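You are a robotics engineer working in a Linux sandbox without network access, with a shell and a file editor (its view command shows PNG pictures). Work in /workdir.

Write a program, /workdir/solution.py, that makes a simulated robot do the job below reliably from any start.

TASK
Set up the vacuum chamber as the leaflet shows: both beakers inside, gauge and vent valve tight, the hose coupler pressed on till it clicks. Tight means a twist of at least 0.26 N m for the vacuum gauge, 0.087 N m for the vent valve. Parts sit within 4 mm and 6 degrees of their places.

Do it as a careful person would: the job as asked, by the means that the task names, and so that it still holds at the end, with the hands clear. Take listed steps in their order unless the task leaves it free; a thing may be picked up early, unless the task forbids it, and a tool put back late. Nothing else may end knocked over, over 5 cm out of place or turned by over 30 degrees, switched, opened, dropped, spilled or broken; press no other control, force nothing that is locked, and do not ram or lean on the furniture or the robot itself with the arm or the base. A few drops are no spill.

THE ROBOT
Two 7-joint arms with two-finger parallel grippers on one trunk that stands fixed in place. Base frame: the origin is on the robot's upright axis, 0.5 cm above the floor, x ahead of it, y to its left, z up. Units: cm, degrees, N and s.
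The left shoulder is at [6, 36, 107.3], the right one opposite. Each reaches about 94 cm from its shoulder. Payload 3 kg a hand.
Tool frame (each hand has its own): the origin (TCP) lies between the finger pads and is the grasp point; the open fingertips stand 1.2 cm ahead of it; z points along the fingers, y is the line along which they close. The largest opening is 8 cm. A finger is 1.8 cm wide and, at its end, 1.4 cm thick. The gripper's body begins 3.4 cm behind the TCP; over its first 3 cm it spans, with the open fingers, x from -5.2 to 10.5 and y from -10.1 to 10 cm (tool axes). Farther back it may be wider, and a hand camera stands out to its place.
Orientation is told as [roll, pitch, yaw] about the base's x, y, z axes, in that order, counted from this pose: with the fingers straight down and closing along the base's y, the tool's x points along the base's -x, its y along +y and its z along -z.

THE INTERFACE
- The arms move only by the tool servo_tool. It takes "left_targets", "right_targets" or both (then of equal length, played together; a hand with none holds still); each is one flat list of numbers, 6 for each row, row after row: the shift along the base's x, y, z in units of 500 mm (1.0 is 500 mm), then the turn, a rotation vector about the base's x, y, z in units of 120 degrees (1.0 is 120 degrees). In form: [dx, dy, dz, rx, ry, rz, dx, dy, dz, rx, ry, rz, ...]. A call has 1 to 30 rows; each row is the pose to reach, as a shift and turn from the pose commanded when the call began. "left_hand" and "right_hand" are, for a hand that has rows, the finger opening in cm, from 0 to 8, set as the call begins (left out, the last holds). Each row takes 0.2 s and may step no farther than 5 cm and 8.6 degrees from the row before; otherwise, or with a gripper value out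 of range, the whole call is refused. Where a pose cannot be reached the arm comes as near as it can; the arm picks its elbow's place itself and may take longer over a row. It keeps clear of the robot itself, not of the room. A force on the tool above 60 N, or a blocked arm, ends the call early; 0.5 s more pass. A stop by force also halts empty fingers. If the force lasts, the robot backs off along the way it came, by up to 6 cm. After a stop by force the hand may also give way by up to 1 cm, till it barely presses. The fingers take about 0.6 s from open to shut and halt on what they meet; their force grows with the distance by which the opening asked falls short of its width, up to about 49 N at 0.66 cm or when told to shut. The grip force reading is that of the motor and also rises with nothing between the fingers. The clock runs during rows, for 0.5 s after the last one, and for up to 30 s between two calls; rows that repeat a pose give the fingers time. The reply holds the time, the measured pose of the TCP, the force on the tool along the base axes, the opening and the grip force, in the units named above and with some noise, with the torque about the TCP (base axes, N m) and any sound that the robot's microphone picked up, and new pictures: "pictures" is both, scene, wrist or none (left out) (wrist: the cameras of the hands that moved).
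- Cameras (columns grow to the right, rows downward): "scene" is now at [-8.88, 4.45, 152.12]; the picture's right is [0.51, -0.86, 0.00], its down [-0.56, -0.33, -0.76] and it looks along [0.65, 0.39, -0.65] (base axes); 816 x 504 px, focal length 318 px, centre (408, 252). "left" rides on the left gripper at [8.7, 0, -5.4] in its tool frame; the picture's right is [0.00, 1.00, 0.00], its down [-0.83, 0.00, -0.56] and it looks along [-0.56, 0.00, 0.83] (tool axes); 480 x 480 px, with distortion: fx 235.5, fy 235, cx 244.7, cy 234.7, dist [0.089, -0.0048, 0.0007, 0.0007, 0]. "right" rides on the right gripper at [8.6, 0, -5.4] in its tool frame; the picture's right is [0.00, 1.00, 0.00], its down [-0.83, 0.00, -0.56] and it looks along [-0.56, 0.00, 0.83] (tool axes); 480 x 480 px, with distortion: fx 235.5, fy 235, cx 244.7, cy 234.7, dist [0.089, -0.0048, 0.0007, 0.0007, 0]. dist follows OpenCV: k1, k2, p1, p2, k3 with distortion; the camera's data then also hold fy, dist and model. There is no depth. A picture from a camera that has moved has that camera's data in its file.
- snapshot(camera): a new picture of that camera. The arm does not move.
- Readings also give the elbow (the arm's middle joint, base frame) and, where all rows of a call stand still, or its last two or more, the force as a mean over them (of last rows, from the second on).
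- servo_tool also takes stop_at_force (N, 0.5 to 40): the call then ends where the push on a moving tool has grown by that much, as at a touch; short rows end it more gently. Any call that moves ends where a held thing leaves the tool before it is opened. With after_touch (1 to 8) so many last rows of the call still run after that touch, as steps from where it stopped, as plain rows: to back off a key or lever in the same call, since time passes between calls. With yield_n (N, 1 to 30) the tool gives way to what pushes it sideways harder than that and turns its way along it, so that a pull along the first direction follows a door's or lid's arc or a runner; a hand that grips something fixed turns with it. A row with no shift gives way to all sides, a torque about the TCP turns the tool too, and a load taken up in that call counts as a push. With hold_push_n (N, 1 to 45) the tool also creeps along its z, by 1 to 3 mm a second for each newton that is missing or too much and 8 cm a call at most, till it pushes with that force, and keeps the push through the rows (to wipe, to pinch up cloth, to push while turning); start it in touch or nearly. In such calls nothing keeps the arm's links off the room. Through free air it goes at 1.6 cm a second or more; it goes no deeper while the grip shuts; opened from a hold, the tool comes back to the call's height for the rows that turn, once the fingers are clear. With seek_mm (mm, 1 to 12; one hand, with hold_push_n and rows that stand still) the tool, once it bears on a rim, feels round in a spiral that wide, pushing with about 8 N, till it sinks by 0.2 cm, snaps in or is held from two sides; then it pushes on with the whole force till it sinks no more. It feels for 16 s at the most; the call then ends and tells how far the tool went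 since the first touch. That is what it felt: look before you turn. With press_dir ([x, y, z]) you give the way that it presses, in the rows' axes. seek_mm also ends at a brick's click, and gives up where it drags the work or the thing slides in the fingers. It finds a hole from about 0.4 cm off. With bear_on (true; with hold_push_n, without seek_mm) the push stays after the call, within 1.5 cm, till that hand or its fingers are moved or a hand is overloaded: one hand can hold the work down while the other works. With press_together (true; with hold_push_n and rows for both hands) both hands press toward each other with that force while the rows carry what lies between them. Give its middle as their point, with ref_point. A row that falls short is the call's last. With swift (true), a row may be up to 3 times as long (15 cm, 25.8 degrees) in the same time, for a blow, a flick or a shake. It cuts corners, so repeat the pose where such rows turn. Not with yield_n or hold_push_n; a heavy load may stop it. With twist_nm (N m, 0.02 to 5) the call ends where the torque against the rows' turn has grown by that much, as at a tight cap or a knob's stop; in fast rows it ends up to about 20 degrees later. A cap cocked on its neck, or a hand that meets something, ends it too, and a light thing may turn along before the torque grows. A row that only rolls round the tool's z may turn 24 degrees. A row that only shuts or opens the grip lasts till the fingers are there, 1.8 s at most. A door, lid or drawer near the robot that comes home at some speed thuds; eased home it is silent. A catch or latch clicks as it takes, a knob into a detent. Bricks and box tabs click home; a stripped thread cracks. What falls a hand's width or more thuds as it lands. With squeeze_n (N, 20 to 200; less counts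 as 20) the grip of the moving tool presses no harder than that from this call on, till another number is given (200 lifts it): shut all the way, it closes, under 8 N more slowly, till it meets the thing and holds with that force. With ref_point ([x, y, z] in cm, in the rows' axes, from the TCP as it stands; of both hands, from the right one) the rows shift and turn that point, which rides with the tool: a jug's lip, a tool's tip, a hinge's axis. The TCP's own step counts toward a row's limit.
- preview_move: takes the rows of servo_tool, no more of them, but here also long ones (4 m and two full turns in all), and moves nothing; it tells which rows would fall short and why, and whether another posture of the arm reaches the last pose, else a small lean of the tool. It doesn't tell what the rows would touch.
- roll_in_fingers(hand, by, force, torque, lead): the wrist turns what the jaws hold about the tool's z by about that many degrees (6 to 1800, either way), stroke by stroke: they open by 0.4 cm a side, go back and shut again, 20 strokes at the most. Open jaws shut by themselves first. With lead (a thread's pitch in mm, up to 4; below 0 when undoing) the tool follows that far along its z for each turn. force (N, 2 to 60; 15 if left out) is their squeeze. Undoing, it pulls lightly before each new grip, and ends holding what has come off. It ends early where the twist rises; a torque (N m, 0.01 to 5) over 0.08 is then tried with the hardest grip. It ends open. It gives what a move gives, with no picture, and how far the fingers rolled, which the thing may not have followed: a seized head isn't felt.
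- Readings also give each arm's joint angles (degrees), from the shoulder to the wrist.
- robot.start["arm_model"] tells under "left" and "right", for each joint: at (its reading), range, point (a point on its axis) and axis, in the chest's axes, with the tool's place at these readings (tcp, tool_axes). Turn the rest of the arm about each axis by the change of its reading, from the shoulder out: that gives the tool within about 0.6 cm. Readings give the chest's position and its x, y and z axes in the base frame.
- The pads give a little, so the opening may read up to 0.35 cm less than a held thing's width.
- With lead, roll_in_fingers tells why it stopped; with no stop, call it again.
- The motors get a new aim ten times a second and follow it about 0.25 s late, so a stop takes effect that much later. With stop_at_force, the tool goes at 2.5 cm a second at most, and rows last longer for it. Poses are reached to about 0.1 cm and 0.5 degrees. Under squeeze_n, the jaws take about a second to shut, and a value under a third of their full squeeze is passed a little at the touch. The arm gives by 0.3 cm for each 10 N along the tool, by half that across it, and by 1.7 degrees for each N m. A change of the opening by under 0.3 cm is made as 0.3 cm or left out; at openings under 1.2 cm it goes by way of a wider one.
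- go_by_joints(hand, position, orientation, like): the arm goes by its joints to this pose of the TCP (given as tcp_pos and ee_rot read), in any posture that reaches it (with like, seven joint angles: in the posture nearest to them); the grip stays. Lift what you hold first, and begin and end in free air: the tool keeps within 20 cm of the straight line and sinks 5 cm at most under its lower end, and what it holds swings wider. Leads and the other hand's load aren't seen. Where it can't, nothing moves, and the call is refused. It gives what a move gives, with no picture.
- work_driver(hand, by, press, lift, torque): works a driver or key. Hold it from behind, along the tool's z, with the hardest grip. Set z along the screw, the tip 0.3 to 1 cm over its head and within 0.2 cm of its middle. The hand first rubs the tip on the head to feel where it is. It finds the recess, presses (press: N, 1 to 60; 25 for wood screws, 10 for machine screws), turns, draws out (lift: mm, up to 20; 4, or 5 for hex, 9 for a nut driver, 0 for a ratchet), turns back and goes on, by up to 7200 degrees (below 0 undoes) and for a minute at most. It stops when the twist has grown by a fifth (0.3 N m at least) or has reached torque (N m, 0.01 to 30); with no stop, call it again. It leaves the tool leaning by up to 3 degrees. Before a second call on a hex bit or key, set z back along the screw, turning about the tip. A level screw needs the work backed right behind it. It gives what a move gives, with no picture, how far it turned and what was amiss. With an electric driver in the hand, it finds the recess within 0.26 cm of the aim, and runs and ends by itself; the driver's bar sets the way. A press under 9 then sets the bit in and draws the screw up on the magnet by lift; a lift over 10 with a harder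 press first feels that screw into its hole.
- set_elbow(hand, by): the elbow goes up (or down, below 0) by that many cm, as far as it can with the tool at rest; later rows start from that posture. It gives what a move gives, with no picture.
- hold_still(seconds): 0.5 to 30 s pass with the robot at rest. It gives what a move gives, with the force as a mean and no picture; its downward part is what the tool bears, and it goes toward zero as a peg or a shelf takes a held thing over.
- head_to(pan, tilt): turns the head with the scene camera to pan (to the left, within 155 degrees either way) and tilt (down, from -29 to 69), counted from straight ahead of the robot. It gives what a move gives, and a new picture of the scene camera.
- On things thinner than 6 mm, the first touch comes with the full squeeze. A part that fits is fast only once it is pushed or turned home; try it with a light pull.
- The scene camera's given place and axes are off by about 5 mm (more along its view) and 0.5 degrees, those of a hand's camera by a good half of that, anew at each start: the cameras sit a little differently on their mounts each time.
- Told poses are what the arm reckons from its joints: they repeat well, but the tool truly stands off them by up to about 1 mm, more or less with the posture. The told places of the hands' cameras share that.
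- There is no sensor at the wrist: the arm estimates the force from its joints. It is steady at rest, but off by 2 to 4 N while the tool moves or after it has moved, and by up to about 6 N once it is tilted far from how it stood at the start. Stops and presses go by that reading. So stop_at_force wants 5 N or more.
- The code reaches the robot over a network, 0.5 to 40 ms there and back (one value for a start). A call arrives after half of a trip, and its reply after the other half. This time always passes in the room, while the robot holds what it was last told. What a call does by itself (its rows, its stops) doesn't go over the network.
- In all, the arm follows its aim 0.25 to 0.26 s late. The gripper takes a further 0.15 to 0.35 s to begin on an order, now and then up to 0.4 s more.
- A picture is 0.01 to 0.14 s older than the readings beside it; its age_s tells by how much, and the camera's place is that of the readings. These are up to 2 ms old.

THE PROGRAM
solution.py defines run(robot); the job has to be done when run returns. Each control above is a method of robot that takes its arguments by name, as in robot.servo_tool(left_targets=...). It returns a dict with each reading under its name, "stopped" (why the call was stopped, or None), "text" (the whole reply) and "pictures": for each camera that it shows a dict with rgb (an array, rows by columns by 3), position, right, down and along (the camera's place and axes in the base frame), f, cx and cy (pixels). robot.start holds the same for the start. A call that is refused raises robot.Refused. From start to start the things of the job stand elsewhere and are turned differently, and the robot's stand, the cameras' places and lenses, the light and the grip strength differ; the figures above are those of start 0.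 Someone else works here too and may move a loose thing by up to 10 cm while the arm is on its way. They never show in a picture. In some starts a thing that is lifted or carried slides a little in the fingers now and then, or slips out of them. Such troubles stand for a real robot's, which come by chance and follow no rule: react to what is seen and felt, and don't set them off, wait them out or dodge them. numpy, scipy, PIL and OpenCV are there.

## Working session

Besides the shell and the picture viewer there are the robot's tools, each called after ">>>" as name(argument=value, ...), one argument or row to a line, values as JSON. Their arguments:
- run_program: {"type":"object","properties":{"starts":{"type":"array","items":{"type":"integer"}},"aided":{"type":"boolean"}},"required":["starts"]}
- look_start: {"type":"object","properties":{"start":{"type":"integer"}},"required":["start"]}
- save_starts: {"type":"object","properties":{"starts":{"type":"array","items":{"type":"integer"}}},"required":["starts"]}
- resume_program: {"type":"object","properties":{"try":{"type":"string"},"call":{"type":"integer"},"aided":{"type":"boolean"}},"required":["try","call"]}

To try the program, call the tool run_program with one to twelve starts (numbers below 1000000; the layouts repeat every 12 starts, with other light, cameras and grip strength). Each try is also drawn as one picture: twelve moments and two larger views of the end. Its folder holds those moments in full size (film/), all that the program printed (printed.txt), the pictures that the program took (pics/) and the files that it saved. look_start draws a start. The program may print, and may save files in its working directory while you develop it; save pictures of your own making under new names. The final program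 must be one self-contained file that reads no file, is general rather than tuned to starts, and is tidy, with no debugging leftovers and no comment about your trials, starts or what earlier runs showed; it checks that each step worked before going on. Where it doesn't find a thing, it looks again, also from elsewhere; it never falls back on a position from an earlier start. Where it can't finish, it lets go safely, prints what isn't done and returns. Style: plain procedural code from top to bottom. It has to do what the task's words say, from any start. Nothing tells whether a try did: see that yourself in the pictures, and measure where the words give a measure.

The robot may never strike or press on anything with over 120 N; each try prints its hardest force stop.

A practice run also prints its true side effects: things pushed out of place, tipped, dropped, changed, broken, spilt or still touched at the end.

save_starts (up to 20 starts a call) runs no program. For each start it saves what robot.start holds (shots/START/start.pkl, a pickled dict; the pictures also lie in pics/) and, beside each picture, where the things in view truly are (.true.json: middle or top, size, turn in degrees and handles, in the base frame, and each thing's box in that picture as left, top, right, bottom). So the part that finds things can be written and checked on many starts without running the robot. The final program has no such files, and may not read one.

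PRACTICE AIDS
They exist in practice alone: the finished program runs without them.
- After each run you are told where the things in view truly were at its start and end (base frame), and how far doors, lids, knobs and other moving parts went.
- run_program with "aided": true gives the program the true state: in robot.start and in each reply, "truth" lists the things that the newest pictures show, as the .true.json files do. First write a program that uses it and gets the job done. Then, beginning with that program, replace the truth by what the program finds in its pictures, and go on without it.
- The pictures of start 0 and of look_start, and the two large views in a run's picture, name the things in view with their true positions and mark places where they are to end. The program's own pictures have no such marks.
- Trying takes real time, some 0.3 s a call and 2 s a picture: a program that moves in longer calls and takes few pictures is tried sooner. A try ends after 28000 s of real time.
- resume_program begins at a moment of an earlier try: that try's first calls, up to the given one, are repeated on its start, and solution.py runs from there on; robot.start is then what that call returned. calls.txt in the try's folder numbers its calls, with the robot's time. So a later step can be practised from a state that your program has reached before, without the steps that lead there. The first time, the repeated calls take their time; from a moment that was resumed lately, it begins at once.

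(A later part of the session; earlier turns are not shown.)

>>> resume_program(
  try="010_start7",
  call=177,
  aided=true,
)

```text
start 7: the program ran to its end; ended at 350 s after 46 calls; force stops 0; side effects: none; picture: runs/012_start7/film.png
truly, at the start (base frame, cm): vacuum pot middle [84.3, 12.4, 79.6], turned 1.0 degrees; cup carrier middle [62.2, 13.6, 78.8], turned 163.0 degrees; silicone beaker middle [82.9, 27.6, 78.3], turned -54.0 degrees; silicone beaker middle [81.4, 48.7, 78.3], turned -37.0 degrees; rim gasket middle [62.6, 40.1, 75.1], turned -77.0 degrees; chamber lid middle [67.0, -13.6, 77.3], turned -84.0 degrees; vacuum gauge middle [71.3, -47.6, 75.4], turned -154.0 degrees; vent valve middle [63.1, -32.9, 75.8], turned 66.0 degrees; hose coupler middle [71.8, -39.8, 78.3], turned -89.0 degrees; fittings holder middle [71.1, -33.0, 76.1], turned -89.0 degrees; leaflet middle [105.9, 27.6, 88.1], turned -88.0 degrees; vacuum hose middle [96.5, -25.4, 75.6]
truly, at the end (base frame, cm): vacuum pot middle [84.3, 12.4, 79.6], turned 1.0 degrees; cup carrier middle [62.2, 13.6, 78.8], turned 163.0 degrees; silicone beaker middle [82.9, 27.6, 78.3], turned -54.0 degrees; silicone beaker middle [81.4, 48.7, 78.3], turned -37.0 degrees; rim gasket middle [62.6, 40.1, 75.1], turned -77.0 degrees; chamber lid middle [66.8, -13.8, 77.3], turned -146.0 degrees; vacuum gauge middle [66.8, -13.8, 80.8], turned 88.0 degrees; vent valve middle [71.8, -10.5, 79.7], turned 42.0 degrees; hose coupler middle [62.4, -17.1, 80.5], turned -86.0 degrees; fittings holder middle [71.2, -33.1, 76.1], turned -88.0 degrees; vacuum hose middle [91.5, -16.3, 76.0]
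8 r [62.01, -17.06, 82.1] [0.3, 0.1, 0.2] F [1.6, -3.4, -1.3] T [0.18, 0.33, -0.01] gap 2.08 64.4 
dn8 t 326.7 r [62.0, -17.04, 81.89] [0.3, 0.1, 0.2] F [1.7, -3.4, -0.9] T [0.19, 0.32, 0.02] gap 2.08 64.3 
dn9 t 327.8 r [62.02, -17.03, 81.84] [0.3, 0.0, 0.2] F [1.8, -3.5, 1.8] T [0.22, 0.33, 0.01] gap 2.08 64.1 
dn10 t 328.9 r [62.04, -17.02, 81.84] [0.2, 0.0, 0.2] F [0.7, -4.2, 5.8] T [0.22, 0.32, 0.0] gap 2.08 64.2 
dn11 t 330.1 r [62.06, -17.03, 81.83] [0.3, -0.1, 0.2] F [0.6, -4.9, 9.7] T [0.21, 0.33, 0.0] gap 2.08 63.7 
dn12 t 331.2 r [62.06, -17.03, 81.83] [0.3, -0.2, 0.2] F [-1.3, -5.6, 14.0] T [0.2, 0.36, 0.0] gap 2.08 63.7 
dn13 t 332.1 r [62.07, -17.03, 81.83] [0.3, -0.2, 0.2] F [-3.1, -6.2, 18.4] T [0.18, 0.39, -0.01] gap 2.08 63.4 
dn14 t 333.3 r [62.07, -17.03, 81.82] [0.3, -0.2, 0.2] F [-4.9, -6.9, 22.6] T [0.17, 0.41, 0.0] gap 2.08 63.6 
dn15 t 334.4 r [62.08, -17.03, 81.82] [0.3, -0.2, 0.2] F [-6.7, -7.4, 26.9] T [0.17, 0.44, 0.0] gap 2.08 64.3 
dn16 t 335.5 r [62.09, -17.03, 81.81] [0.3, -0.2, 0.1] F [-8.3, -8.2, 31.0] T [0.15, 0.49, 0.01] gap 2.08 64.1 
dn17 t 336.7 r [62.1, -17.03, 81.8] [0.4, -0.2, 0.1] F [-10.0, -8.8, 35.3] T [0.16, 0.56, 0.01] gap 2.08 64.0 
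dn18 t 337.6 r [62.03, -17.04, 81.71] [0.3, -0.5, 0.1] F [-15.5, -9.4, 40.8] T [0.1, 0.59, 0.13] gap 2.08 64.4 
   > heard: snap
dn19 t 338.7 r [62.04, -17.04, 81.71] [0.4, -0.6, 0.1] F [-13.0, -9.0, 42.8] T [0.02, 0.75, 0.05] gap 2.08 64.3 
dn20 t 339.9 r [62.04, -17.03, 81.71] [0.4, -0.7, 0.1] F [-16.2, -10.4, 48.8] T [0.06, 0.87, -0.02] gap 2.08 63.8 
dict_keys(['stopped', 'text', 'time', 'left_tcp_pos', 'left_ee_rot', 'left_ft_force', 'left_ft_torque', 'left_finger_gap', 'left_grip_force', 'left_joint angles', 'left_elbow', 'right_tcp_pos', 'right_ee_rot', 'right_ft_force', 'right_ft_torque', 'right_finger_gap', 'right_grip_force', 'right_joint angles', 'right_elbow', "right joints allow a turn about the tool's z of", 'chest position', 'chest axes', 'head pan, tilt', 'truth', 'pictures'])
hose coupler [62.5, -17.0, 80.5] -86.0 0 [78.5, 82.5] 
pull t 343.2 r [62.03, -17.04, 81.7] [0.3, -0.3, 0.1] F [5.3, -2.2, -0.2] T [0.29, 0.21, -0.02] gap 2.08 63.9 
pull t 344.6 r [61.94, -17.08, 81.75] [0.2, 0.0, 0.1] F [3.0, -1.6, -3.2] T [0.16, 0.39, -0.06] gap 2.08 64.2 
pull t 345.9 r [61.93, -17.1, 81.88] [0.0, 0.4, 0.2] F [2.0, -1.8, -5.0] T [0.1, 0.57, -0.07] gap 2.08 63.4 
hose coupler [62.4, -17.1, 80.5] -86.0 0 [78.5, 82.5] 
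chamber lid [66.8, -13.8, 77.3] -146.0 0 [74.3, 80.3]
```

```bash
cd /workdir; cat runs/012_start7/printed.txt; ls runs/012_start7 runs/012_start7/pics
```

```text
grip t 291.0 r [71.4, -39.88, 79.5] [-0.1, 0.0, 0.2] F [1.4, -1.1, -0.3] T [-0.04, 0.32, -0.03] gap 2.08 64.1 
up t 292.2 r [71.4, -39.88, 79.75] [-0.1, 0.0, 0.2] F [1.9, -1.5, -1.2] T [-0.03, 0.27, -0.07] gap 2.08 63.8 
up t 293.3 r [71.4, -39.88, 80.05] [-0.1, 0.0, 0.2] F [2.3, -1.5, -1.3] T [-0.06, 0.32, -0.02] gap 2.08 64.1 
up t 294.6 r [71.4, -39.88, 80.52] [-0.1, 0.0, 0.2] F [2.0, -1.0, -1.4] T [-0.06, 0.32, -0.06] gap 2.08 63.9 
up t 296.1 r [71.39, -39.87, 81.3] [-0.1, 0.0, 0.2] F [1.4, -0.6, -1.4] T [-0.13, 0.34, -0.15] gap 2.08 64.9 
up t 297.9 r [71.39, -39.88, 82.28] [-0.1, 0.0, 0.2] F [1.0, -0.4, -1.5] T [-0.08, 0.33, -0.01] gap 2.08 63.7 
hose coupler [71.9, -39.9, 81.1] -87.0 0 [79.1, 83.1] 
fittings holder [71.2, -33.1, 76.1] -88.0 0 [74.3, 77.9] 
far t 304.2 r [65.98, -9.97, 96.25] [0.3, 0.1, 0.2] F [2.2, -1.0, -1.9] T [0.05, 0.34, -0.13] gap 2.08 64.2 
hose coupler [66.5, -10.0, 95.1] -87.0 0 [93.1, 97.1] 
far t 306.5 r [62.01, 0.0, 96.27] [0.3, 0.1, 0.2] F [0.8, -3.7, -2.0] T [0.37, 0.32, -0.08] gap 2.08 63.7 
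hose coupler [62.5, 0.0, 95.1] -87.0 0 [93.1, 97.1] 
far t 308.4 r [57.95, 4.97, 96.28] [0.3, 0.1, 0.2] F [0.2, -1.8, 0.1] T [-0.01, 0.24, 0.03] gap 2.08 64.2 
hose coupler [58.5, 5.0, 95.1] -87.0 1 [93.1, 97.1] 
far t 310.4 r [54.17, 9.81, 96.16] [0.2, 0.2, -0.1] F [7.5, -5.0, -2.8] T [0.11, 0.21, -0.01] gap 2.08 63.9 
hose coupler [54.7, 9.8, 95.0] -87.0 1 [93.0, 97.0] 
vacuum hose [85.4, -3.6, 86.5] None None None [[113.5, -19.3, 77.3], [113.4, -18.3, 77.4], [56.2, 9.9, 96.1], [56.2, 9.9, 96.1]]
dn0 t 318.0 r [61.96, -17.04, 83.42] [0.3, 0.1, 0.2] F [0.8, -3.3, -1.8] T [0.2, 0.25, -0.03] gap 2.08 64.0 
dn1 t 319.2 r [62.01, -17.06, 83.31] [0.2, 0.0, 0.2] F [1.6, -3.7, 0.4] T [0.19, 0.14, -0.05] gap 2.08 64.0 
dn2 t 320.3 r [62.0, -17.06, 83.03] [0.2, 0.1, 0.2] F [0.8, -3.2, -1.2] T [0.16, 0.18, 0.0] gap 2.08 64.2 
dn3 t 321.2 r [62.03, -17.05, 82.88] [0.3, 0.1, 0.2] F [0.4, -3.4, -0.9] T [0.22, 0.24, 0.07] gap 2.08 64.3 
dn4 t 322.4 r [62.02, -17.05, 82.72] [0.3, 0.1, 0.2] F [0.8, -3.4, -1.1] T [0.25, 0.26, 0.01] gap 2.08 63.8 
dn5 t 323.5 r [62.0, -17.05, 82.43] [0.3, 0.1, 0.2] F [1.2, -3.3, -1.4] T [0.18, 0.33, -0.02] gap 2.08 63.7 
dn6 t 324.6 r [62.02, -17.06, 82.28] [0.3, 0.1, 0.2] F [1.5, -3.4, -1.2] T [0.22, 0.38, 0.0] gap 2.08 64.2 
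dn7 t 325.8 r [62.01, -17.06, 82.1] [0.3, 0.1, 0.2] F [1.6, -3.4, -1.3] T [0.18, 0.33, -0.01] gap 2.08 64.4 
dn8 t 326.7 r [62.0, -17.04, 81.89] [0.3, 0.1, 0.2] F [1.7, -3.4, -0.9] T [0.19, 0.32, 0.02] gap 2.08 64.3 
dn9 t 327.8 r [62.02, -17.03, 81.84] [0.3, 0.0, 0.2] F [1.8, -3.5, 1.8] T [0.22, 0.33, 0.01] gap 2.08 64.1 
dn10 t 328.9 r [62.04, -17.02, 81.84] [0.2, 0.0, 0.2] F [0.7, -4.2, 5.8] T [0.22, 0.32, 0.0] gap 2.08 64.2 
dn11 t 330.1 r [62.06, -17.03, 81.83] [0.3, -0.1, 0.2] F [0.6, -4.9, 9.7] T [0.21, 0.33, 0.0] gap 2.08 63.7 
dn12 t 331.2 r [62.06, -17.03, 81.83] [0.3, -0.2, 0.2] F [-1.3, -5.6, 14.0] T [0.2, 0.36, 0.0] gap 2.08 63.7 
dn13 t 332.1 r [62.07, -17.03, 81.83] [0.3, -0.2, 0.2] F [-3.1, -6.2, 18.4] T [0.18, 0.39, -0.01] gap 2.08 63.4 
dn14 t 333.3 r [62.07, -17.03, 81.82] [0.3, -0.2, 0.2] F [-4.9, -6.9, 22.6] T [0.17, 0.41, 0.0] gap 2.08 63.6 
dn15 t 334.4 r [62.08, -17.03, 81.82] [0.3, -0.2, 0.2] F [-6.7, -7.4, 26.9] T [0.17, 0.44, 0.0] gap 2.08 64.3 
dn16 t 335.5 r [62.09, -17.03, 81.81] [0.3, -0.2, 0.1] F [-8.3, -8.2, 31.0] T [0.15, 0.49, 0.01] gap 2.08 64.1 
dn17 t 336.7 r [62.1, -17.03, 81.8] [0.4, -0.2, 0.1] F [-10.0, -8.8, 35.3] T [0.16, 0.56, 0.01] gap 2.08 64.0 
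dn18 t 337.6 r [62.03, -17.04, 81.71] [0.3, -0.5, 0.1] F [-15.5, -9.4, 40.8] T [0.1, 0.59, 0.13] gap 2.08 64.4 
   > heard: snap
dn19 t 338.7 r [62.04, -17.04, 81.71] [0.4, -0.6, 0.1] F [-13.0, -9.0, 42.8] T [0.02, 0.75, 0.05] gap 2.08 64.3 
dn20 t 339.9 r [62.04, -17.03, 81.71] [0.4, -0.7, 0.1] F [-16.2, -10.4, 48.8] T [0.06, 0.87, -0.02] gap 2.08 63.8 
dict_keys(['stopped', 'text', 'time', 'left_tcp_pos', 'left_ee_rot', 'left_ft_force', 'left_ft_torque', 'left_finger_gap', 'left_grip_force', 'left_joint angles', 'left_elbow', 'right_tcp_pos', 'right_ee_rot', 'right_ft_force', 'right_ft_torque', 'right_finger_gap', 'right_grip_force', 'right_joint angles', 'right_elbow', "right joints allow a turn about the tool's z of", 'chest position', 'chest axes', 'head pan, tilt', 'truth', 'pictures'])
hose coupler [62.5, -17.0, 80.5] -86.0 0 [78.5, 82.5] 
pull t 343.2 r [62.03, -17.04, 81.7] [0.3, -0.3, 0.1] F [5.3, -2.2, -0.2] T [0.29, 0.21, -0.02] gap 2.08 63.9 
pull t 344.6 r [61.94, -17.08, 81.75] [0.2, 0.0, 0.1] F [3.0, -1.6, -3.2] T [0.16, 0.39, -0.06] gap 2.08 64.2 
pull t 345.9 r [61.93, -17.1, 81.88] [0.0, 0.4, 0.2] F [2.0, -1.8, -5.0] T [0.1, 0.57, -0.07] gap 2.08 63.4 
hose coupler [62.4, -17.1, 80.5] -86.0 0 [78.5, 82.5] 
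chamber lid [66.8, -13.8, 77.3] -146.0 0 [74.3, 80.3] 
runs/012_start7:
calls.txt
film
film.png
pics
printed.txt
solution.py
views.pkl

runs/012_start7/pics:
214_right.json
214_right.png
217_right.json
217_right.png
219_right.json
219_right.png
226_right.json
226_right.png
226_scene.json
226_scene.png
227_right.json
227_right.png
228_right.json
228_right.png
229_right.json
229_right.png
230_right.json
230_right.png
231_scene.json
231_scene.png
233_right.json
233_right.png
234_right.json
234_right.png
257_right.json
257_right.png
263_right.json
263_right.png
264_right.json
264_right.png
264_scene.json
264_scene.png
```

View /workdir/runs/012_start7/film.png

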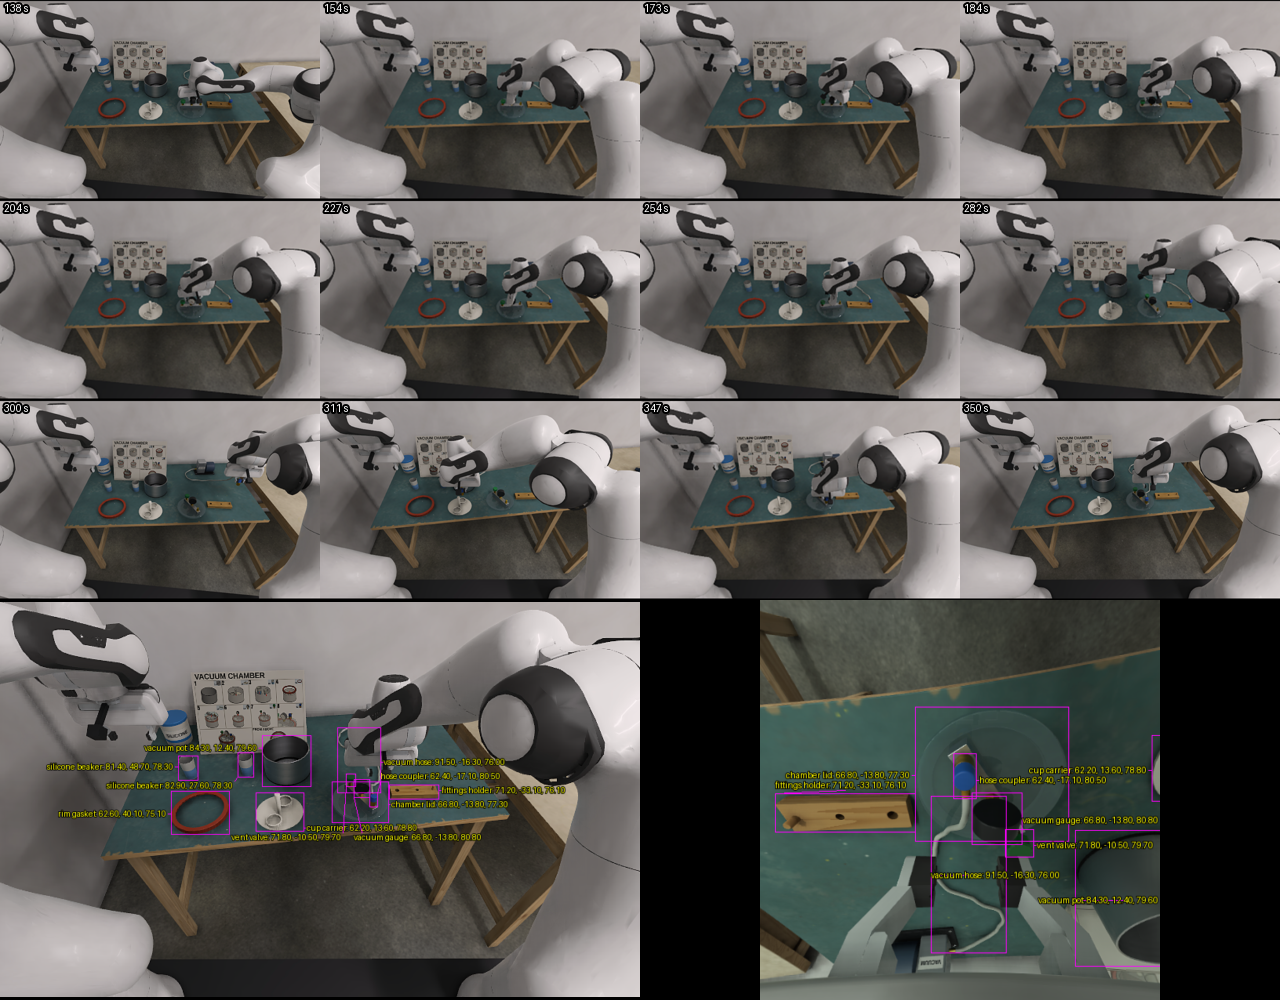

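```bash
cd /workdir; cat tab.py; ls shots shots/0 shots/0/pics; python3 -c "
import json,glob
for f in sorted(glob.glob('shots/0/pics/*scene.true.json')):
    d=json.load(open(f)); print(json.dumps(d)[:3500])
"; nproc; free -g; python3 -c "import matplotlib; print(matplotlib.__version__)"; python3 -c "import cv2,numpy,scipy;print(cv2.__version__,numpy.__version__,scipy.__version__)"
```

```text
import json,pickle,sys
for s in map(int,sys.argv[1:]):
    d=pickle.load(open(f'shots/{s}/start.pkl','rb'))
    print('START',s,d['left_tcp_pos'],d['right_tcp_pos'],d['head pan, tilt'])
    seen={}
    for c in ['scene','left','right']:
        for t in json.load(open(f'shots/{s}/pics/000_{c}.true.json'))['things']:
            seen[(t['name'],tuple(t.get('centre',[])))]=t
    for t in seen.values():
        print('  ',t['name'],t.get('centre'),t.get('yaw'),{k:v for k,v in t.items() if k not in('name','centre','size','yaw','tilt','foot_top_z','box')} or '')
shots:
0
1
10
1000
103
11
12
19
2
3
31
4
5
5003
6
7
77777
8
9
999999

shots/0:
pics
start.pkl

shots/0/pics:
000_left.json
000_left.png
000_left.true.json
000_right.json
000_right.png
000_right.true.json
000_scene.json
000_scene.png
000_scene.true.json
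{"time_s": 0.0, "things": [{"name": "vacuum pot", "centre": [78.7, 37.2, 78.7], "size": [17.2, 17.2, 10.5], "yaw": 113.0, "tilt": 0, "foot_top_z": [73.5, 84.0], "box": [431, 215, 480, 267]}, {"name": "cup carrier", "centre": [56.3, 40.8, 78.0], "size": [15.9, 15.9, 9.0], "yaw": 91.0, "tilt": 0, "foot_top_z": [73.5, 82.5], "box": [392, 264, 439, 302]}, {"name": "silicone beaker", "centre": [67.0, 54.8, 77.5], "size": [5.2, 4.9, 8.0], "yaw": -79.0, "tilt": 0, "foot_top_z": [73.5, 81.5], "box": [390, 232, 404, 256]}, {"name": "silicone beaker", "centre": [75.3, 60.6, 77.5], "size": [5.2, 4.9, 8.0], "yaw": 159.0, "tilt": 0, "foot_top_z": [73.5, 81.5], "box": [389, 216, 402, 234]}, {"name": "rim gasket", "centre": [52.8, 68.3, 74.3], "size": [18.6, 18.6, 1.6], "yaw": 10.0, "tilt": 0, "foot_top_z": [73.5, 75.1], "box": [319, 244, 371, 281]}, {"name": "chamber lid", "centre": [65.8, 10.9, 76.5], "size": [19.2, 19.2, 6.0], "yaw": -72.0, "tilt": 0, "foot_top_z": [73.5, 79.5], "box": [481, 276, 544, 324]}, {"name": "vacuum gauge", "centre": [60.4, -15.2, 74.6], "size": [5.0, 2.2, 7.3], "yaw": -43.0, "tilt": 90, "foot_top_z": [73.5, 75.7], "box": [589, 336, 615, 362]}, {"name": "vent valve", "centre": [59.1, -5.9, 75.0], "size": [3.0, 3.0, 4.8], "yaw": -41.0, "tilt": 90, "foot_top_z": [73.5, 76.5], "box": [554, 331, 572, 343]}, {"name": "hose coupler", "centre": [72.4, -17.8, 77.5], "size": [2.1, 3.3, 4.0], "yaw": -85.0, "tilt": 0, "foot_top_z": [75.5, 79.5], "box": [614, 307, 622, 323]}]}
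2
               total        used        free      shared  buff/cache   available
Mem:               3           0           3           0           0           3
Swap:              0           0           0
4.12.0 2.3.5 1.16.1Traceback (most recent call last):
  File "<string>", line 1, in <module>
    import matplotlib; print(matplotlib.__version__)
    ^^^^^^^^^^^^^^^^^
ModuleNotFoundError: No module named 'matplotlib'
```

```bash
cd /workdir/dev; cat fit0.py; cat meas2.py; cat meas.py; cat vs.py zoom.py
```

```text
import numpy as np, cv2, pickle
from base import *
CAL = {'left': np.zeros(6), 'right': np.zeros(6), 'scene': np.zeros(6)}
LIGHT = np.array([0.58, 0.58, 0.58]); RED = np.array([0.82, -0.41, -0.41]); GREEN = np.array([-0.5, 0.8, -0.3])
BLUE = np.array([-0.6, -0.17, 0.78]); BRASS = np.array([0.7, 0.1, -0.7]); ANY = np.zeros(3)

def camera(view, cal=None):
    cal = CAL[view['cam']] if cal is None else cal
    A = np.array([view['right'], view['down'], view['along']]).T
    return view['position'] + A @ cal[:3], A @ rot(cal[3:])

def project(view, P, cal=None):
    eye, A = camera(view, cal)
    q = (P - eye) @ A
    z = np.maximum(q[..., 2], 0.5)
    x, y = q[..., 0] / z, q[..., 1] / z
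    k1, k2, p1, p2 = view.get('dist', np.zeros(5))[:4]
    r2 = np.minimum(x * x + y * y, 4.0)
    g = 1 + r2 * (k1 + k2 * r2)
    u = x * g + 2 * p1 * x * y + p2 * (r2 + 2 * x * x)
    v = y * g + p1 * (r2 + 2 * y * y) + 2 * p2 * x * y
    return np.stack([u * view['f'] + view['cx'], v * view.get('fy', view['f']) + view['cy']], -1)

def prepare(view):
    if 'img' in view: return view
    view['img'] = cv2.GaussianBlur(view['rgb'].astype(np.float32), (0, 0), 0.6)
    free = np.zeros(view['rgb'].shape[:2], np.uint8)
    free[2:-2, 2:-2] = 1
    if view['cam'] != 'scene':
        g = view['gap'] / 2
        solids = [[(x, s * (g + y), z) for x in (-w, w) for y in ys] for s in (-1, 1) for w, ys, z in
                  [(1.0, (-0.1, 1.0), 1.2), (1.05, (-0.1, 1.6), -1.0), (1.25, (0.2, 2.9), -3.6)]]
        for a, b in ((0, 1), (1, 2), (3, 4), (4, 5)):
            uv = project(view, view['tcp'] + np.array(solids[a] + solids[b]) @ view['tool'].T)
            cv2.fillConvexPoly(free, cv2.convexHull(np.round(uv).astype(np.int32)), 0)
        free[430:] = 0
        free = cv2.erode(free, np.ones((9, 9), np.uint8))
    view['free'] = free
    return view

def ring(c, r, w, eye, part='all', n=36, frame=np.eye(3)):
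    """edge points of a circle; w: the colour that rises toward its middle"""
    a = (np.arange(n) + 0.5) * 2 * np.pi / n
    out = np.stack([np.cos(a), np.sin(a), 0 * a], 1) @ frame.T
    P = np.asarray(c, float) + r * out
    e = eye - P
    facing = np.sum(out * e, 1) / np.linalg.norm(e, axis=1)
    seen = {'all': facing < 2, 'near': facing > 0.08, 'far': facing < -0.08}[part]
    if part == 'all': pass
    return P, np.cross(frame[:, 2], out), -out, np.tile(w, (n, 1)), seen

def line(a, b, inward, w, n=8, seen=True):
    a, b = np.asarray(a, float), np.asarray(b, float)
    t = ((np.arange(n) + 0.5) / n)[:, None]
    one = np.ones((n, 1))
    return a + t * (b - a), one * (b - a) / np.linalg.norm(b - a), one * inward, one * w, np.full(n, bool(seen))

def sides(c0, r0, c1, r1, w, eye, n=6):
    c0, c1 = np.asarray(c0, float), np.asarray(c1, float)
    L = np.linalg.norm(c1 - c0); ax = (c1 - c0) / L
    e = eye - c0; h = e @ ax; e = e - h * ax; D = np.linalg.norm(e); e = e / D
    cos = (r0 + (r1 - r0) * h / L) / D
    ok = abs(cos) < 0.9
    cos = np.clip(cos, -0.9, 0.9)
    outs = [cos * e + s * np.sqrt(1 - cos * cos) * np.cross(ax, e) for s in (-1, 1)]
    return join([line(c0 + r0 * o, c1 + r1 * o, -o, w, n, ok) for o in outs])

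def join(parts): return tuple(np.concatenate(x) for x in zip(*parts))

def hide(edges, eye, c, r, z0, z1):
    """marks points that lie behind an upright cylinder"""
    P = edges[0]
    t = np.linspace(0, 1, 12)[:, None, None]
    d = eye - P
    dz = np.where(np.abs(d[:, 2]) < 1e-6, 1e-6, d[:, 2])
    s0, s1 = np.sort(np.clip([(z0 - P[:, 2]) / dz, (z1 - P[:, 2]) / dz], 0, 1), 0)
    s = np.clip(np.sum((np.asarray(c)[:2] - P[:, :2]) * d[:, :2], 1) / np.maximum(np.sum(d[:, :2] ** 2, 1), 1e-9), s0, s1)
    behind = (np.linalg.norm(P[:, :2] + s[:, None] * d[:, :2] - np.asarray(c)[:2], axis=1) < r) & (s1 > s0)
    return edges[:4] + (edges[4] & ~behind,)

def outline(obj, view, dims=None, eye=None):
    if eye is None: eye = (camera(view)[0] - obj['p']) @ obj['R']
    return obj['model'](obj['dims'] if dims is None else dims, eye), eye

def measure(obj, view, reach):
    (P, T, N, W, seen), eye = outline(obj, view)
    Pw = obj['p'] + P @ obj['R'].T
    uv = project(view, Pw)
    t = project(view, Pw + 0.02 * T @ obj['R'].T) - uv
    t /= np.maximum(np.linalg.norm(t, axis=1, keepdims=True), 1e-9)
    n = t[:, ::-1] * [1, -1]
    n *= np.where(np.sum(n * (project(view, Pw + 0.02 * N @ obj['R'].T) - uv), 1) < 0, -1, 1)[:, None]
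    H, Wd = view['free'].shape
    iu = np.clip(np.round(uv), 0, [Wd - 1, H - 1]).astype(int)
    ce, A = camera(view)
    seen = seen & (view['free'][iu[:, 1], iu[:, 0]] > 0) & ((Pw - ce) @ A[:, 2] > 3)
    s = np.arange(-reach - 1, reach + 1.01, 0.5)
    prof = 0
    for k in (-1.2, 0, 1.2):
        g = (uv[:, None] + s[None, :, None] * n[:, None] + k * t[:, None]).astype(np.float32)
        prof = prof + cv2.remap(view['img'], g[..., 0], g[..., 1], cv2.INTER_CUBIC, borderMode=cv2.BORDER_REPLICATE) / 3
    grad = prof[:, 2:] - prof[:, :-2]
    resp = np.where(np.any(W != 0, 1)[:, None], np.sum(grad * W[:, None], 2), np.linalg.norm(grad, axis=2))
    a, b, c = resp[:, :-2], resp[:, 1:-1], resp[:, 2:]
    off = s[2:-2]
    score = np.where((b >= a) & (b > c), b, 0) * np.exp(-0.5 * (off / (0.7 * reach)) ** 2)
    i = np.argmax(score, 1); j = np.arange(len(i))
    a, b, c = a[j, i], b[j, i], c[j, i]
    shift = off[i] + 0.25 * (a - c) / np.minimum(a - 2 * b + c, -1e-6)
    strength = np.where(seen & (score[j, i] > 0), b, 0)
    weight = np.clip((strength - 2.0) / 10.0, 0, 1)
    return dict(P=P, eye=eye, n=n, at=np.sum(uv * n, 1) + np.where(weight > 0, shift, 0), weight=weight, seen=seen, uv=uv)

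def fit(objs, views, reaches=(6, 4, 3, 2, 2), cal=None):
    """objs: dicts with model, p, R, dims, slack (6 sigmas), dim_slack {name: sigma}; cal: {camera: 6 sigmas}"""
    for v in views: prepare(v)
    keys = []
    for k, o in enumerate(objs):
        keys += [(k, i, s) for i, s in enumerate(o['slack']) if s > 0] + [(k, d, s) for d, s in o.get('dim_slack', {}).items()]
    for c, sig in (cal or {}).items(): keys += [(c, i, s) for i, s in enumerate(sig) if s > 0]
    sigma = np.array([k[2] for k in keys]); total = np.zeros(len(keys))
    for reach in reaches:
        Js, rs, ws, who = [], [], [], []
        for k, o in enumerate(objs):
            for vi, v in enumerate(views):
                if 'only' in o and vi not in o['only']: continue
                m = measure(o, v, reach)
                use = m['seen']
                if use.sum() < 4: continue
                P, n = m['P'][use], m['n'][use]
                arm = P @ o['R'].T; Pw = o['p'] + arm
                base = np.sum(project(v, Pw) * n, 1)
                J = np.zeros((len(P), len(keys)))
                for col, (owner, what, _) in enumerate(keys):
                    if owner == v['cam']:
                        J[:, col] = np.sum(project(v, Pw, CAL[owner] + 0.01 * np.eye(6)[what]) * n, 1) - base
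                    elif owner == k:
                        if isinstance(what, str):
                            Q = o['p'] + o['model'](dict(o['dims'], **{what: o['dims'][what] + 0.01}), m['eye'])[0][use] @ o['R'].T
                        elif what < 3: Q = Pw + 0.01 * np.eye(3)[what]
                        else: Q = Pw + np.cross(np.radians(0.01) * np.eye(3)[what - 3], arm)
                        J[:, col] = np.sum(project(v, Q) * n, 1) - base
                Js.append(J / 0.01); rs.append(m['at'][use] - base); ws.append(m['weight'][use]); who.append(np.full(len(P), k))
        if not Js: return None
        J, r, w, who = map(np.concatenate, (Js, rs, ws, who))
        step = np.zeros(len(keys))
        for c in (0.6, 0.4, 0.25, 0.25):
            q = w / (1 + ((r - J @ step) / (c * reach)) ** 2) ** 2
            Hs = J.T @ (J * q[:, None]) + np.diag(1 / sigma ** 2)
            step = np.linalg.solve(Hs, J.T @ (q * r) - total / sigma ** 2)
        total += step
        for (owner, what, _), x in zip(keys, step):
            if isinstance(owner, str): CAL[owner][what] += x
            elif isinstance(what, str): objs[owner]['dims'][what] += x
            elif what < 3: objs[owner]['p'] = objs[owner]['p'] + x * np.eye(3)[what]
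            else: objs[owner]['R'] = rot(x * np.eye(3)[what - 3]) @ objs[owner]['R']
        left = r - J @ step
    for k, o in enumerate(objs):
        sel = who == k
        good = (np.abs(left[sel]) < 1) & (w[sel] > 0.1)
        o['match'] = good.mean() if sel.any() else 0; o['count'] = int(sel.sum())
        o['rms'] = np.sqrt(np.mean(left[sel][good] ** 2)) if good.any() else 9
    return dict(zip([k[:2] for k in keys], np.sqrt(np.diag(np.linalg.inv(Hs)))))

def draw(objs, view, size=440, pad=1.25):
    prepare(view)
    ms = [measure(o, view, 2) for o in objs]
    uv = np.concatenate([m['uv'] for m in ms]); lo, hi = uv.min(0), uv.max(0); c = (lo + hi) / 2; s = size / (pad * (hi - lo).max())
    M = np.array([[-s, 0, size / 2 + s * c[0]], [0, -s, size / 2 + s * c[1]]])
    im = cv2.warpAffine(view['rgb'][:, :, ::-1].copy(), M, (size, size), flags=cv2.INTER_CUBIC)
    im = np.clip(255 * (im / 255.) ** 0.75, 0, 255).astype(np.uint8)
    for m in ms:
        err = m['at'] - np.sum(m['uv'] * m['n'], 1)
        for p, e, w in zip(m['uv'][m['seen']], err[m['seen']], m['weight'][m['seen']]):
            q = M @ [p[0], p[1], 1]
            cv2.circle(im, (int(q[0] * 8), int(q[1] * 8)), 10, (0, 255, 0) if abs(e) < 0.7 and w > 0.1 else (255, 0, 255), -1, cv2.LINE_AA, 3)
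    return im
from fit0 import *
from zoom import sheet
np.set_printoptions(precision=3,suppress=True,linewidth=200)
V=pickle.load(open('../runs/006_start7/views.pkl','rb')); CAL.update(pickle.load(open('cal7.pkl','rb')))
X=np.array([1.,0,0]);Y=np.array([0,1.,0]);Z=UP
def ends(c0,c1,r,w,eye,n,frame=np.eye(3),cham=0):
    c0,c1=np.array(c0,float),np.array(c1,float); ax=frame[:,2]; out=[]
    for c,s in((c0,-1),(c1,1)):
        P,T,N,W,_=ring(c,r-cham,w,eye,'all',n,frame)
        e=eye-P; e/=np.linalg.norm(e,axis=1,keepdims=True)
        f1=np.sum(-N*e,1); f2=s*e@ax
        out.append((P,T,N-s*ax,W,(f1*f2<0)&(abs(f1)>0.08)))
    return out
FY=np.array([Z,X,Y]).T
def gauge(d,eye):
    c=np.array([0,0,d['c']])
    e=join(ends(c-d['t']*Y,c+d['t']*Y,d['r'],-LIGHT,eye,36,FY)+[sides(c-d['t']*Y,d['r'],c+d['t']*Y,d['r'],-LIGHT,eye,4)])
    e=e[:4]+(e[4]&~((abs(e[0][:,0])<1.2)&(e[0][:,2]<d['c'])),)
    return join([e,sides([0,0,.2],d['tr'],[0,0,.8],d['tr'],BRASS,eye,3),sides([0,0,1.1],d['hr'],[0,0,2.2],d['hr'],BRASS,eye,4),ends([0,0,0],[0,0,1],d['tr']-.1,BRASS,eye,16)[0]])
def valve(d,eye):
    return join([ends([0,0,d['k0']],[0,0,d['k1']],d['r'],GREEN,eye,24)[0],ends([0,0,d['k0']],[0,0,d['k1']],d['r'],GREEN,eye,24,cham=.15)[1],sides([0,0,3.4],d['r'],[0,0,4.5],d['r'],GREEN,eye,5),
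      sides([0,0,.2],d['tr'],[0,0,.8],d['tr'],BRASS,eye,3),sides([0,0,1.1],d['hr'],[0,0,2.2],d['hr'],BRASS,eye,4),ends([0,0,0],[0,0,1],d['tr']-.1,BRASS,eye,16)[0]])
def lying(c,u,half):
    u=heading(u); R=np.array([np.cross(Z,-u),Z,-u]).T
    return np.array(c)+half*u,R
from types import SimpleNamespace
def ob(model,p,R,dims,only): return dict(model=model,p=p,R=R,dims=dims,slack=(1,1,1,5,5,5),dim_slack={k:.3 for k in dims},only=only)
g=ob(gauge,*lying([71.3,-47.6,75.4],-64,3.65),dict(c=4.8,t=1.1,r=2.5,tr=.65,hr=.8),[29,33,35,36,37,30])
v=ob(valve,*lying([63.1,-32.9,75.8],66,2.4),dict(k0=3.2,k1=4.8,r=1.5,tr=.48,hr=.75),[29,30,38,39,40,41])
fit([g,v],V,(6,4,3,2,2))
for o in(g,v): print(o['p'],o['R'][:,2],angle_of(-o['R'][:,2]),o['R'][:,1],{k:round(float(x),3) for k,x in o['dims'].items()},o['match'],o['rms'])
sheet([draw([o],V[i]) for o,i in [(g,35),(g,36),(g,37),(g,29),(v,30),(v,38),(v,40),(v,41)]],4)
from fit0 import *
from zoom import sheet
np.set_printoptions(precision=3,suppress=True,linewidth=200)
V=pickle.load(open('../runs/006_start7/views.pkl','rb'))
X=np.array([1.,0,0]);Y=np.array([0,1.,0]);Z=UP
def gasket(d,eye):
    return join([ring([0,0,d['h']],d['ro'],RED,eye,'far',48),ring([0,0,0],d['ro2'],RED,eye,'near',48),ring([0,0,d['h']],d['ri'],-RED,eye,'near',48),ring([0,0,d['h2']],d['ri'],-RED,eye,'far',48)])
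def carrier(d,eye):
    e=[ring([0,0,d['t']],d['r'],LIGHT,eye,'far',48),ring([0,0,d['t0']],d['r'],LIGHT,eye,'near',48)]
    for s in (-1,1):
        e+= [ring([s*d['s'],0,d['sh']],d['si'],-LIGHT,eye,'all',24),ring([s*d['s'],0,d['sh']],d['so'],LIGHT,eye,'all',24)]
    e=hide(join(e),eye,[0,0],1.2,0.5,9)
    return join([e,ring([0,0,d['h']],d['kr'],ANY,eye,'all',16),sides([0,0,7.4],d['kr'],[0,0,8.8],d['kr'],ANY,eye,4),sides([0,0,2],d['pr'],[0,0,6.5],d['pr'],ANY,eye,6)])
def beaker(d,eye):
    r=lambda z:d['r0']+(d['r1']-d['r0'])*z/8
    return join([ring([0,0,d['h']],d['r1'],LIGHT,eye,'far',24),ring([0,0,d['h']],d['ri'],-LIGHT,eye,'near',24),sides([0,0,.5],r(.5),[0,0,7.5],r(7.5),ANY,eye,10),ring([0,0,d['fill']],r(d['fill']),-BLUE*-1*-1,eye,'near',24),ring([0,0,0],d['r0'],BLUE,eye,'near',24)])
def pot(d,eye):
    return join([ring([0,0,d['h']],d['ro'],LIGHT,eye,'all',60),ring([0,0,d['h']],d['ri'],-LIGHT,eye,'all',60),sides([0,0,1],d['rw'],[0,0,9.5],d['rw'],ANY,eye,10)])
def lid(d,eye):
    L,w,h=d['L'],d['w'],d['h']
    e=[line([-L,s*w,h],[L,s*w,h],-s*Y,LIGHT,24) for s in (-1,1)]+[line([s*L,-w,h],[s*L,w,h],-s*X,LIGHT,5) for s in (-1,1)]
    e+=[ring([d['g'],0,h],d['gr'],-LIGHT,eye,'all',16),ring([d['v'],0,h],d['vr'],-LIGHT,eye,'all',16)]
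    e=hide(join(e),eye,[d['n'],0],0.95,h,6.1)
    return join([e,ring([d['n'],0,d['nh']],d['nr']-0.08,BRASS,eye,'far',12),sides([d['n'],0,4.6],d['nr'],[d['n'],0,5.8],d['nr'],BRASS,eye,5),
       ring([0,0,d['dt']],d['r'],ANY,eye,'far',40),ring([0,0,d['db']],d['r'],ANY,eye,'near',40),line([-L,w,d['bb']],[L,w,d['bb']],Z,ANY,12,eye[1]>4),line([-L,-w,d['bb']],[L,-w,d['bb']],Z,ANY,12,eye[1]<-4),ring([0,0,0],d['sp'],ANY,eye,'near',40)])
def holder(d,eye):
    L,w,h=d['L'],d['w'],d['h']
    e=[line([-L,s*w,h*(eye[1]*s<w)],[L,s*w,h*(eye[1]*s<w)],-s*Y,BRASS,20) for s in (-1,1)]+[line([s*L,-w,h*(eye[0]*s<L)],[s*L,w,h*(eye[0]*s<L)],-s*X,BRASS,8) for s in (-1,1)]
    e+=[ring([d['g'],0,h],d['gr'],-LIGHT,eye,'all',16),ring([d['v'],0,h],d['vr'],-LIGHT,eye,'all',16)]
    return hide(join(e),eye,[6.8,0],1.3,h,6.1)
def coupler(d,eye):
    return join([ring([0,0,d['h']],d['r']-.05,BLUE,eye,'far',20),sides([0,0,2.2],d['r'],[0,0,3.8],d['r'],BLUE,eye,6),ring([0,0,d['m']],d['r'],BLUE,eye,'near',20),sides([0,0,.2],d['r2'],[0,0,1.7],d['r2'],ANY,eye,6),
      sides([0,1.2,d['bz']],d['br'],[0,2.2,d['bz']],d['br'],BRASS,eye,4)])
def ob(model,p,yaw,dims,slack=(1,1,1,0,0,5),fixed=(),only=None,R=None):
    o=dict(model=model,p=np.array(p,float),R=rot(yaw*UP) if R is None else R,dims=dict(dims),slack=slack,dim_slack={k:0.5 for k in dims if k not in fixed})
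    if only: o['only']=only
    return o
def show(o): print(o['model'].__name__,o['p'],round(angle_of(o['R'][:,0]),2),{k:round(float(v),3) for k,v in o['dims'].items()},'match %.2f rms %.2f'%(o['match'],o['rms']))
Tz=74.3
g=ob(gasket,[62.6,40.1,Tz],0,dict(h=1.6,ro=9.3,ro2=9.3,ri=7.6,h2=1.2),(1,1,1,0,0,0),only=range(3,11))
c=ob(carrier,[62.2,13.6,Tz],163,dict(t=0.4,t0=0.,r=7.95,s=4.6,sh=1.7,si=2.1,so=2.5,h=9,kr=0.85,pr=0.6),fixed=('t0',),only=[6,11,12,13,15])
b=ob(beaker,[81.4,48.7,Tz],0,dict(h=8,r0=1.9,r1=2.45,ri=2.35,fill=4),(1,1,1,0,0,0),only=[16,17,18])
p=ob(pot,[84.3,12.4,Tz],0,dict(h=10.5,ro=8.6,ri=8.2,rw=8.5),(1,1,0,0,0,0),only=[19,20,21])
l=ob(lid,[67,-13.6,Tz],-84,dict(L=7.8,w=1.1,h=3.8,g=0,gr=0.7,v=-6.3,vr=0.55,n=6.3,nh=6,nr=0.45,dt=1.6,db=0.6,r=9.6,bb=1.6,sp=7.4),only=range(22,29))
h=ob(holder,[71.1,-33,Tz],-89,dict(L=8.2,w=2.4,h=2,g=-5.7,gr=0.7,v=1,vr=0.55),only=range(29,35))
k=ob(coupler,[71.3,-39.8,76.3],-89,dict(h=4,r=1.05,m=2,r2=1,bz=3,br=0.4),only=range(29,35))
sig=[.3,.3,.3,.4,.4,.4]
for o in (g,c,b,p,l,h,k): o['ds']=o['dim_slack']; o['dim_slack']={}
fit([g,c,p,l,h],V,(8,6,4),cal={'left':sig,'right':sig})
for o in (g,c,b,p,l,h,k): o['dim_slack']=o['ds']
print(fit([g,c,b,p,l,h,k],V,(5,4,3,3,2,2,2),cal={'left':sig,'right':sig})[('left',2)])
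for o in (g,c,b,p,l,h,k): show(o)
print(CAL); pickle.dump(CAL,open('cal7.pkl','wb'))
sheet([draw([o],V[i]) for o,i in [(g,8),(c,13),(c,11),(b,17),(p,20),(l,22),(l,28),(l,24),(h,29),(h,30),(k,32),(k,33)]],4)
import pickle,cv2,numpy as np,sys
V=pickle.load(open(sys.argv[1],'rb')); cols=int(sys.argv[2]); size=int(sys.argv[3])
idx=[int(a) for a in sys.argv[4:]] or range(len(V))
ims=[]
for i in idx:
    v=V[i]
    if v['cam']=='scene': 
        if len(sys.argv)<=4: continue
        im=v['rgb'][:,156:660,::-1].copy()
    else: im=v['rgb'][::-1,::-1,::-1].copy()
    im=np.clip(255*(im/255.)**0.8,0,255).astype(np.uint8)
    im=cv2.resize(im,(size,size),interpolation=cv2.INTER_AREA if size<480 else cv2.INTER_CUBIC)
    cv2.putText(im,'%d %s'%(i,v.get('tag') or ''),(3,14),0,0.5,(0,255,255),1); ims.append(im)
while len(ims)%cols: ims.append(ims[0]*0)
cv2.imwrite('/workdir/pics/m.png',np.vstack([np.hstack(ims[i:i+cols]) for i in range(0,len(ims),cols)]))
import pickle,cv2,numpy as np,sys
def crop(v,P,half,size=440):
    Rc=np.array([v['right'],v['down'],v['along']]); q=Rc@(np.array(P)-v['position']); 
    x=q[:2]/q[2]; r2=x@x; k=v.get('dist',[0,0]); x=x*(1+k[0]*r2+k[1]*r2*r2)
    u=x*v['f']+[v['cx'],v['cy']]; h=half*v['f']/q[2]
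    s=size/(2*h); M=np.array([[-s,0,size/2+s*u[0]],[0,-s,size/2+s*u[1]]])
    im=cv2.warpAffine(v['rgb'][:,:,::-1].copy(),M,(size,size),flags=cv2.INTER_CUBIC)
    return np.clip(255*(im/255.)**0.75,0,255).astype(np.uint8)
def sheet(ims,cols,out='/workdir/pics/m.png'):
    ims=list(ims)
    while len(ims)%cols: ims.append(ims[0]*0)
    cv2.imwrite(out,np.vstack([np.hstack(ims[i:i+cols]) for i in range(0,len(ims),cols)]))
if __name__=='__main__':
    V=pickle.load(open('../runs/006_start7/views.pkl','rb'))
    L=[(8,[62.6,40.1,75],11),(13,[62.2,13.6,77],9),(12,[62.2,13.6,77],9),(17,[81.4,48.7,78.3],5),
       (22,[67,-13.6,77.8],3),(28,[67,-13.6,76],11),(24,[67.7,-20,78],3),(20,[84.3,12.4,80],11),
       (32,[71.8,-39.8,78.3],3.5),(36,[71.3,-47.6,75.4],4.5),(41,[63.1,-32.9,75.8],3),(30,[63.1,-32.9,75.8],3),
       (29,[71,-27,76.3],3),(39,[63.1,-32.9,75.8],3),(46,[60,-12,106],14),(47,[62,-12,106],14)]
    sheet([crop(V[i],P,h) for i,P,h in L],4)
```

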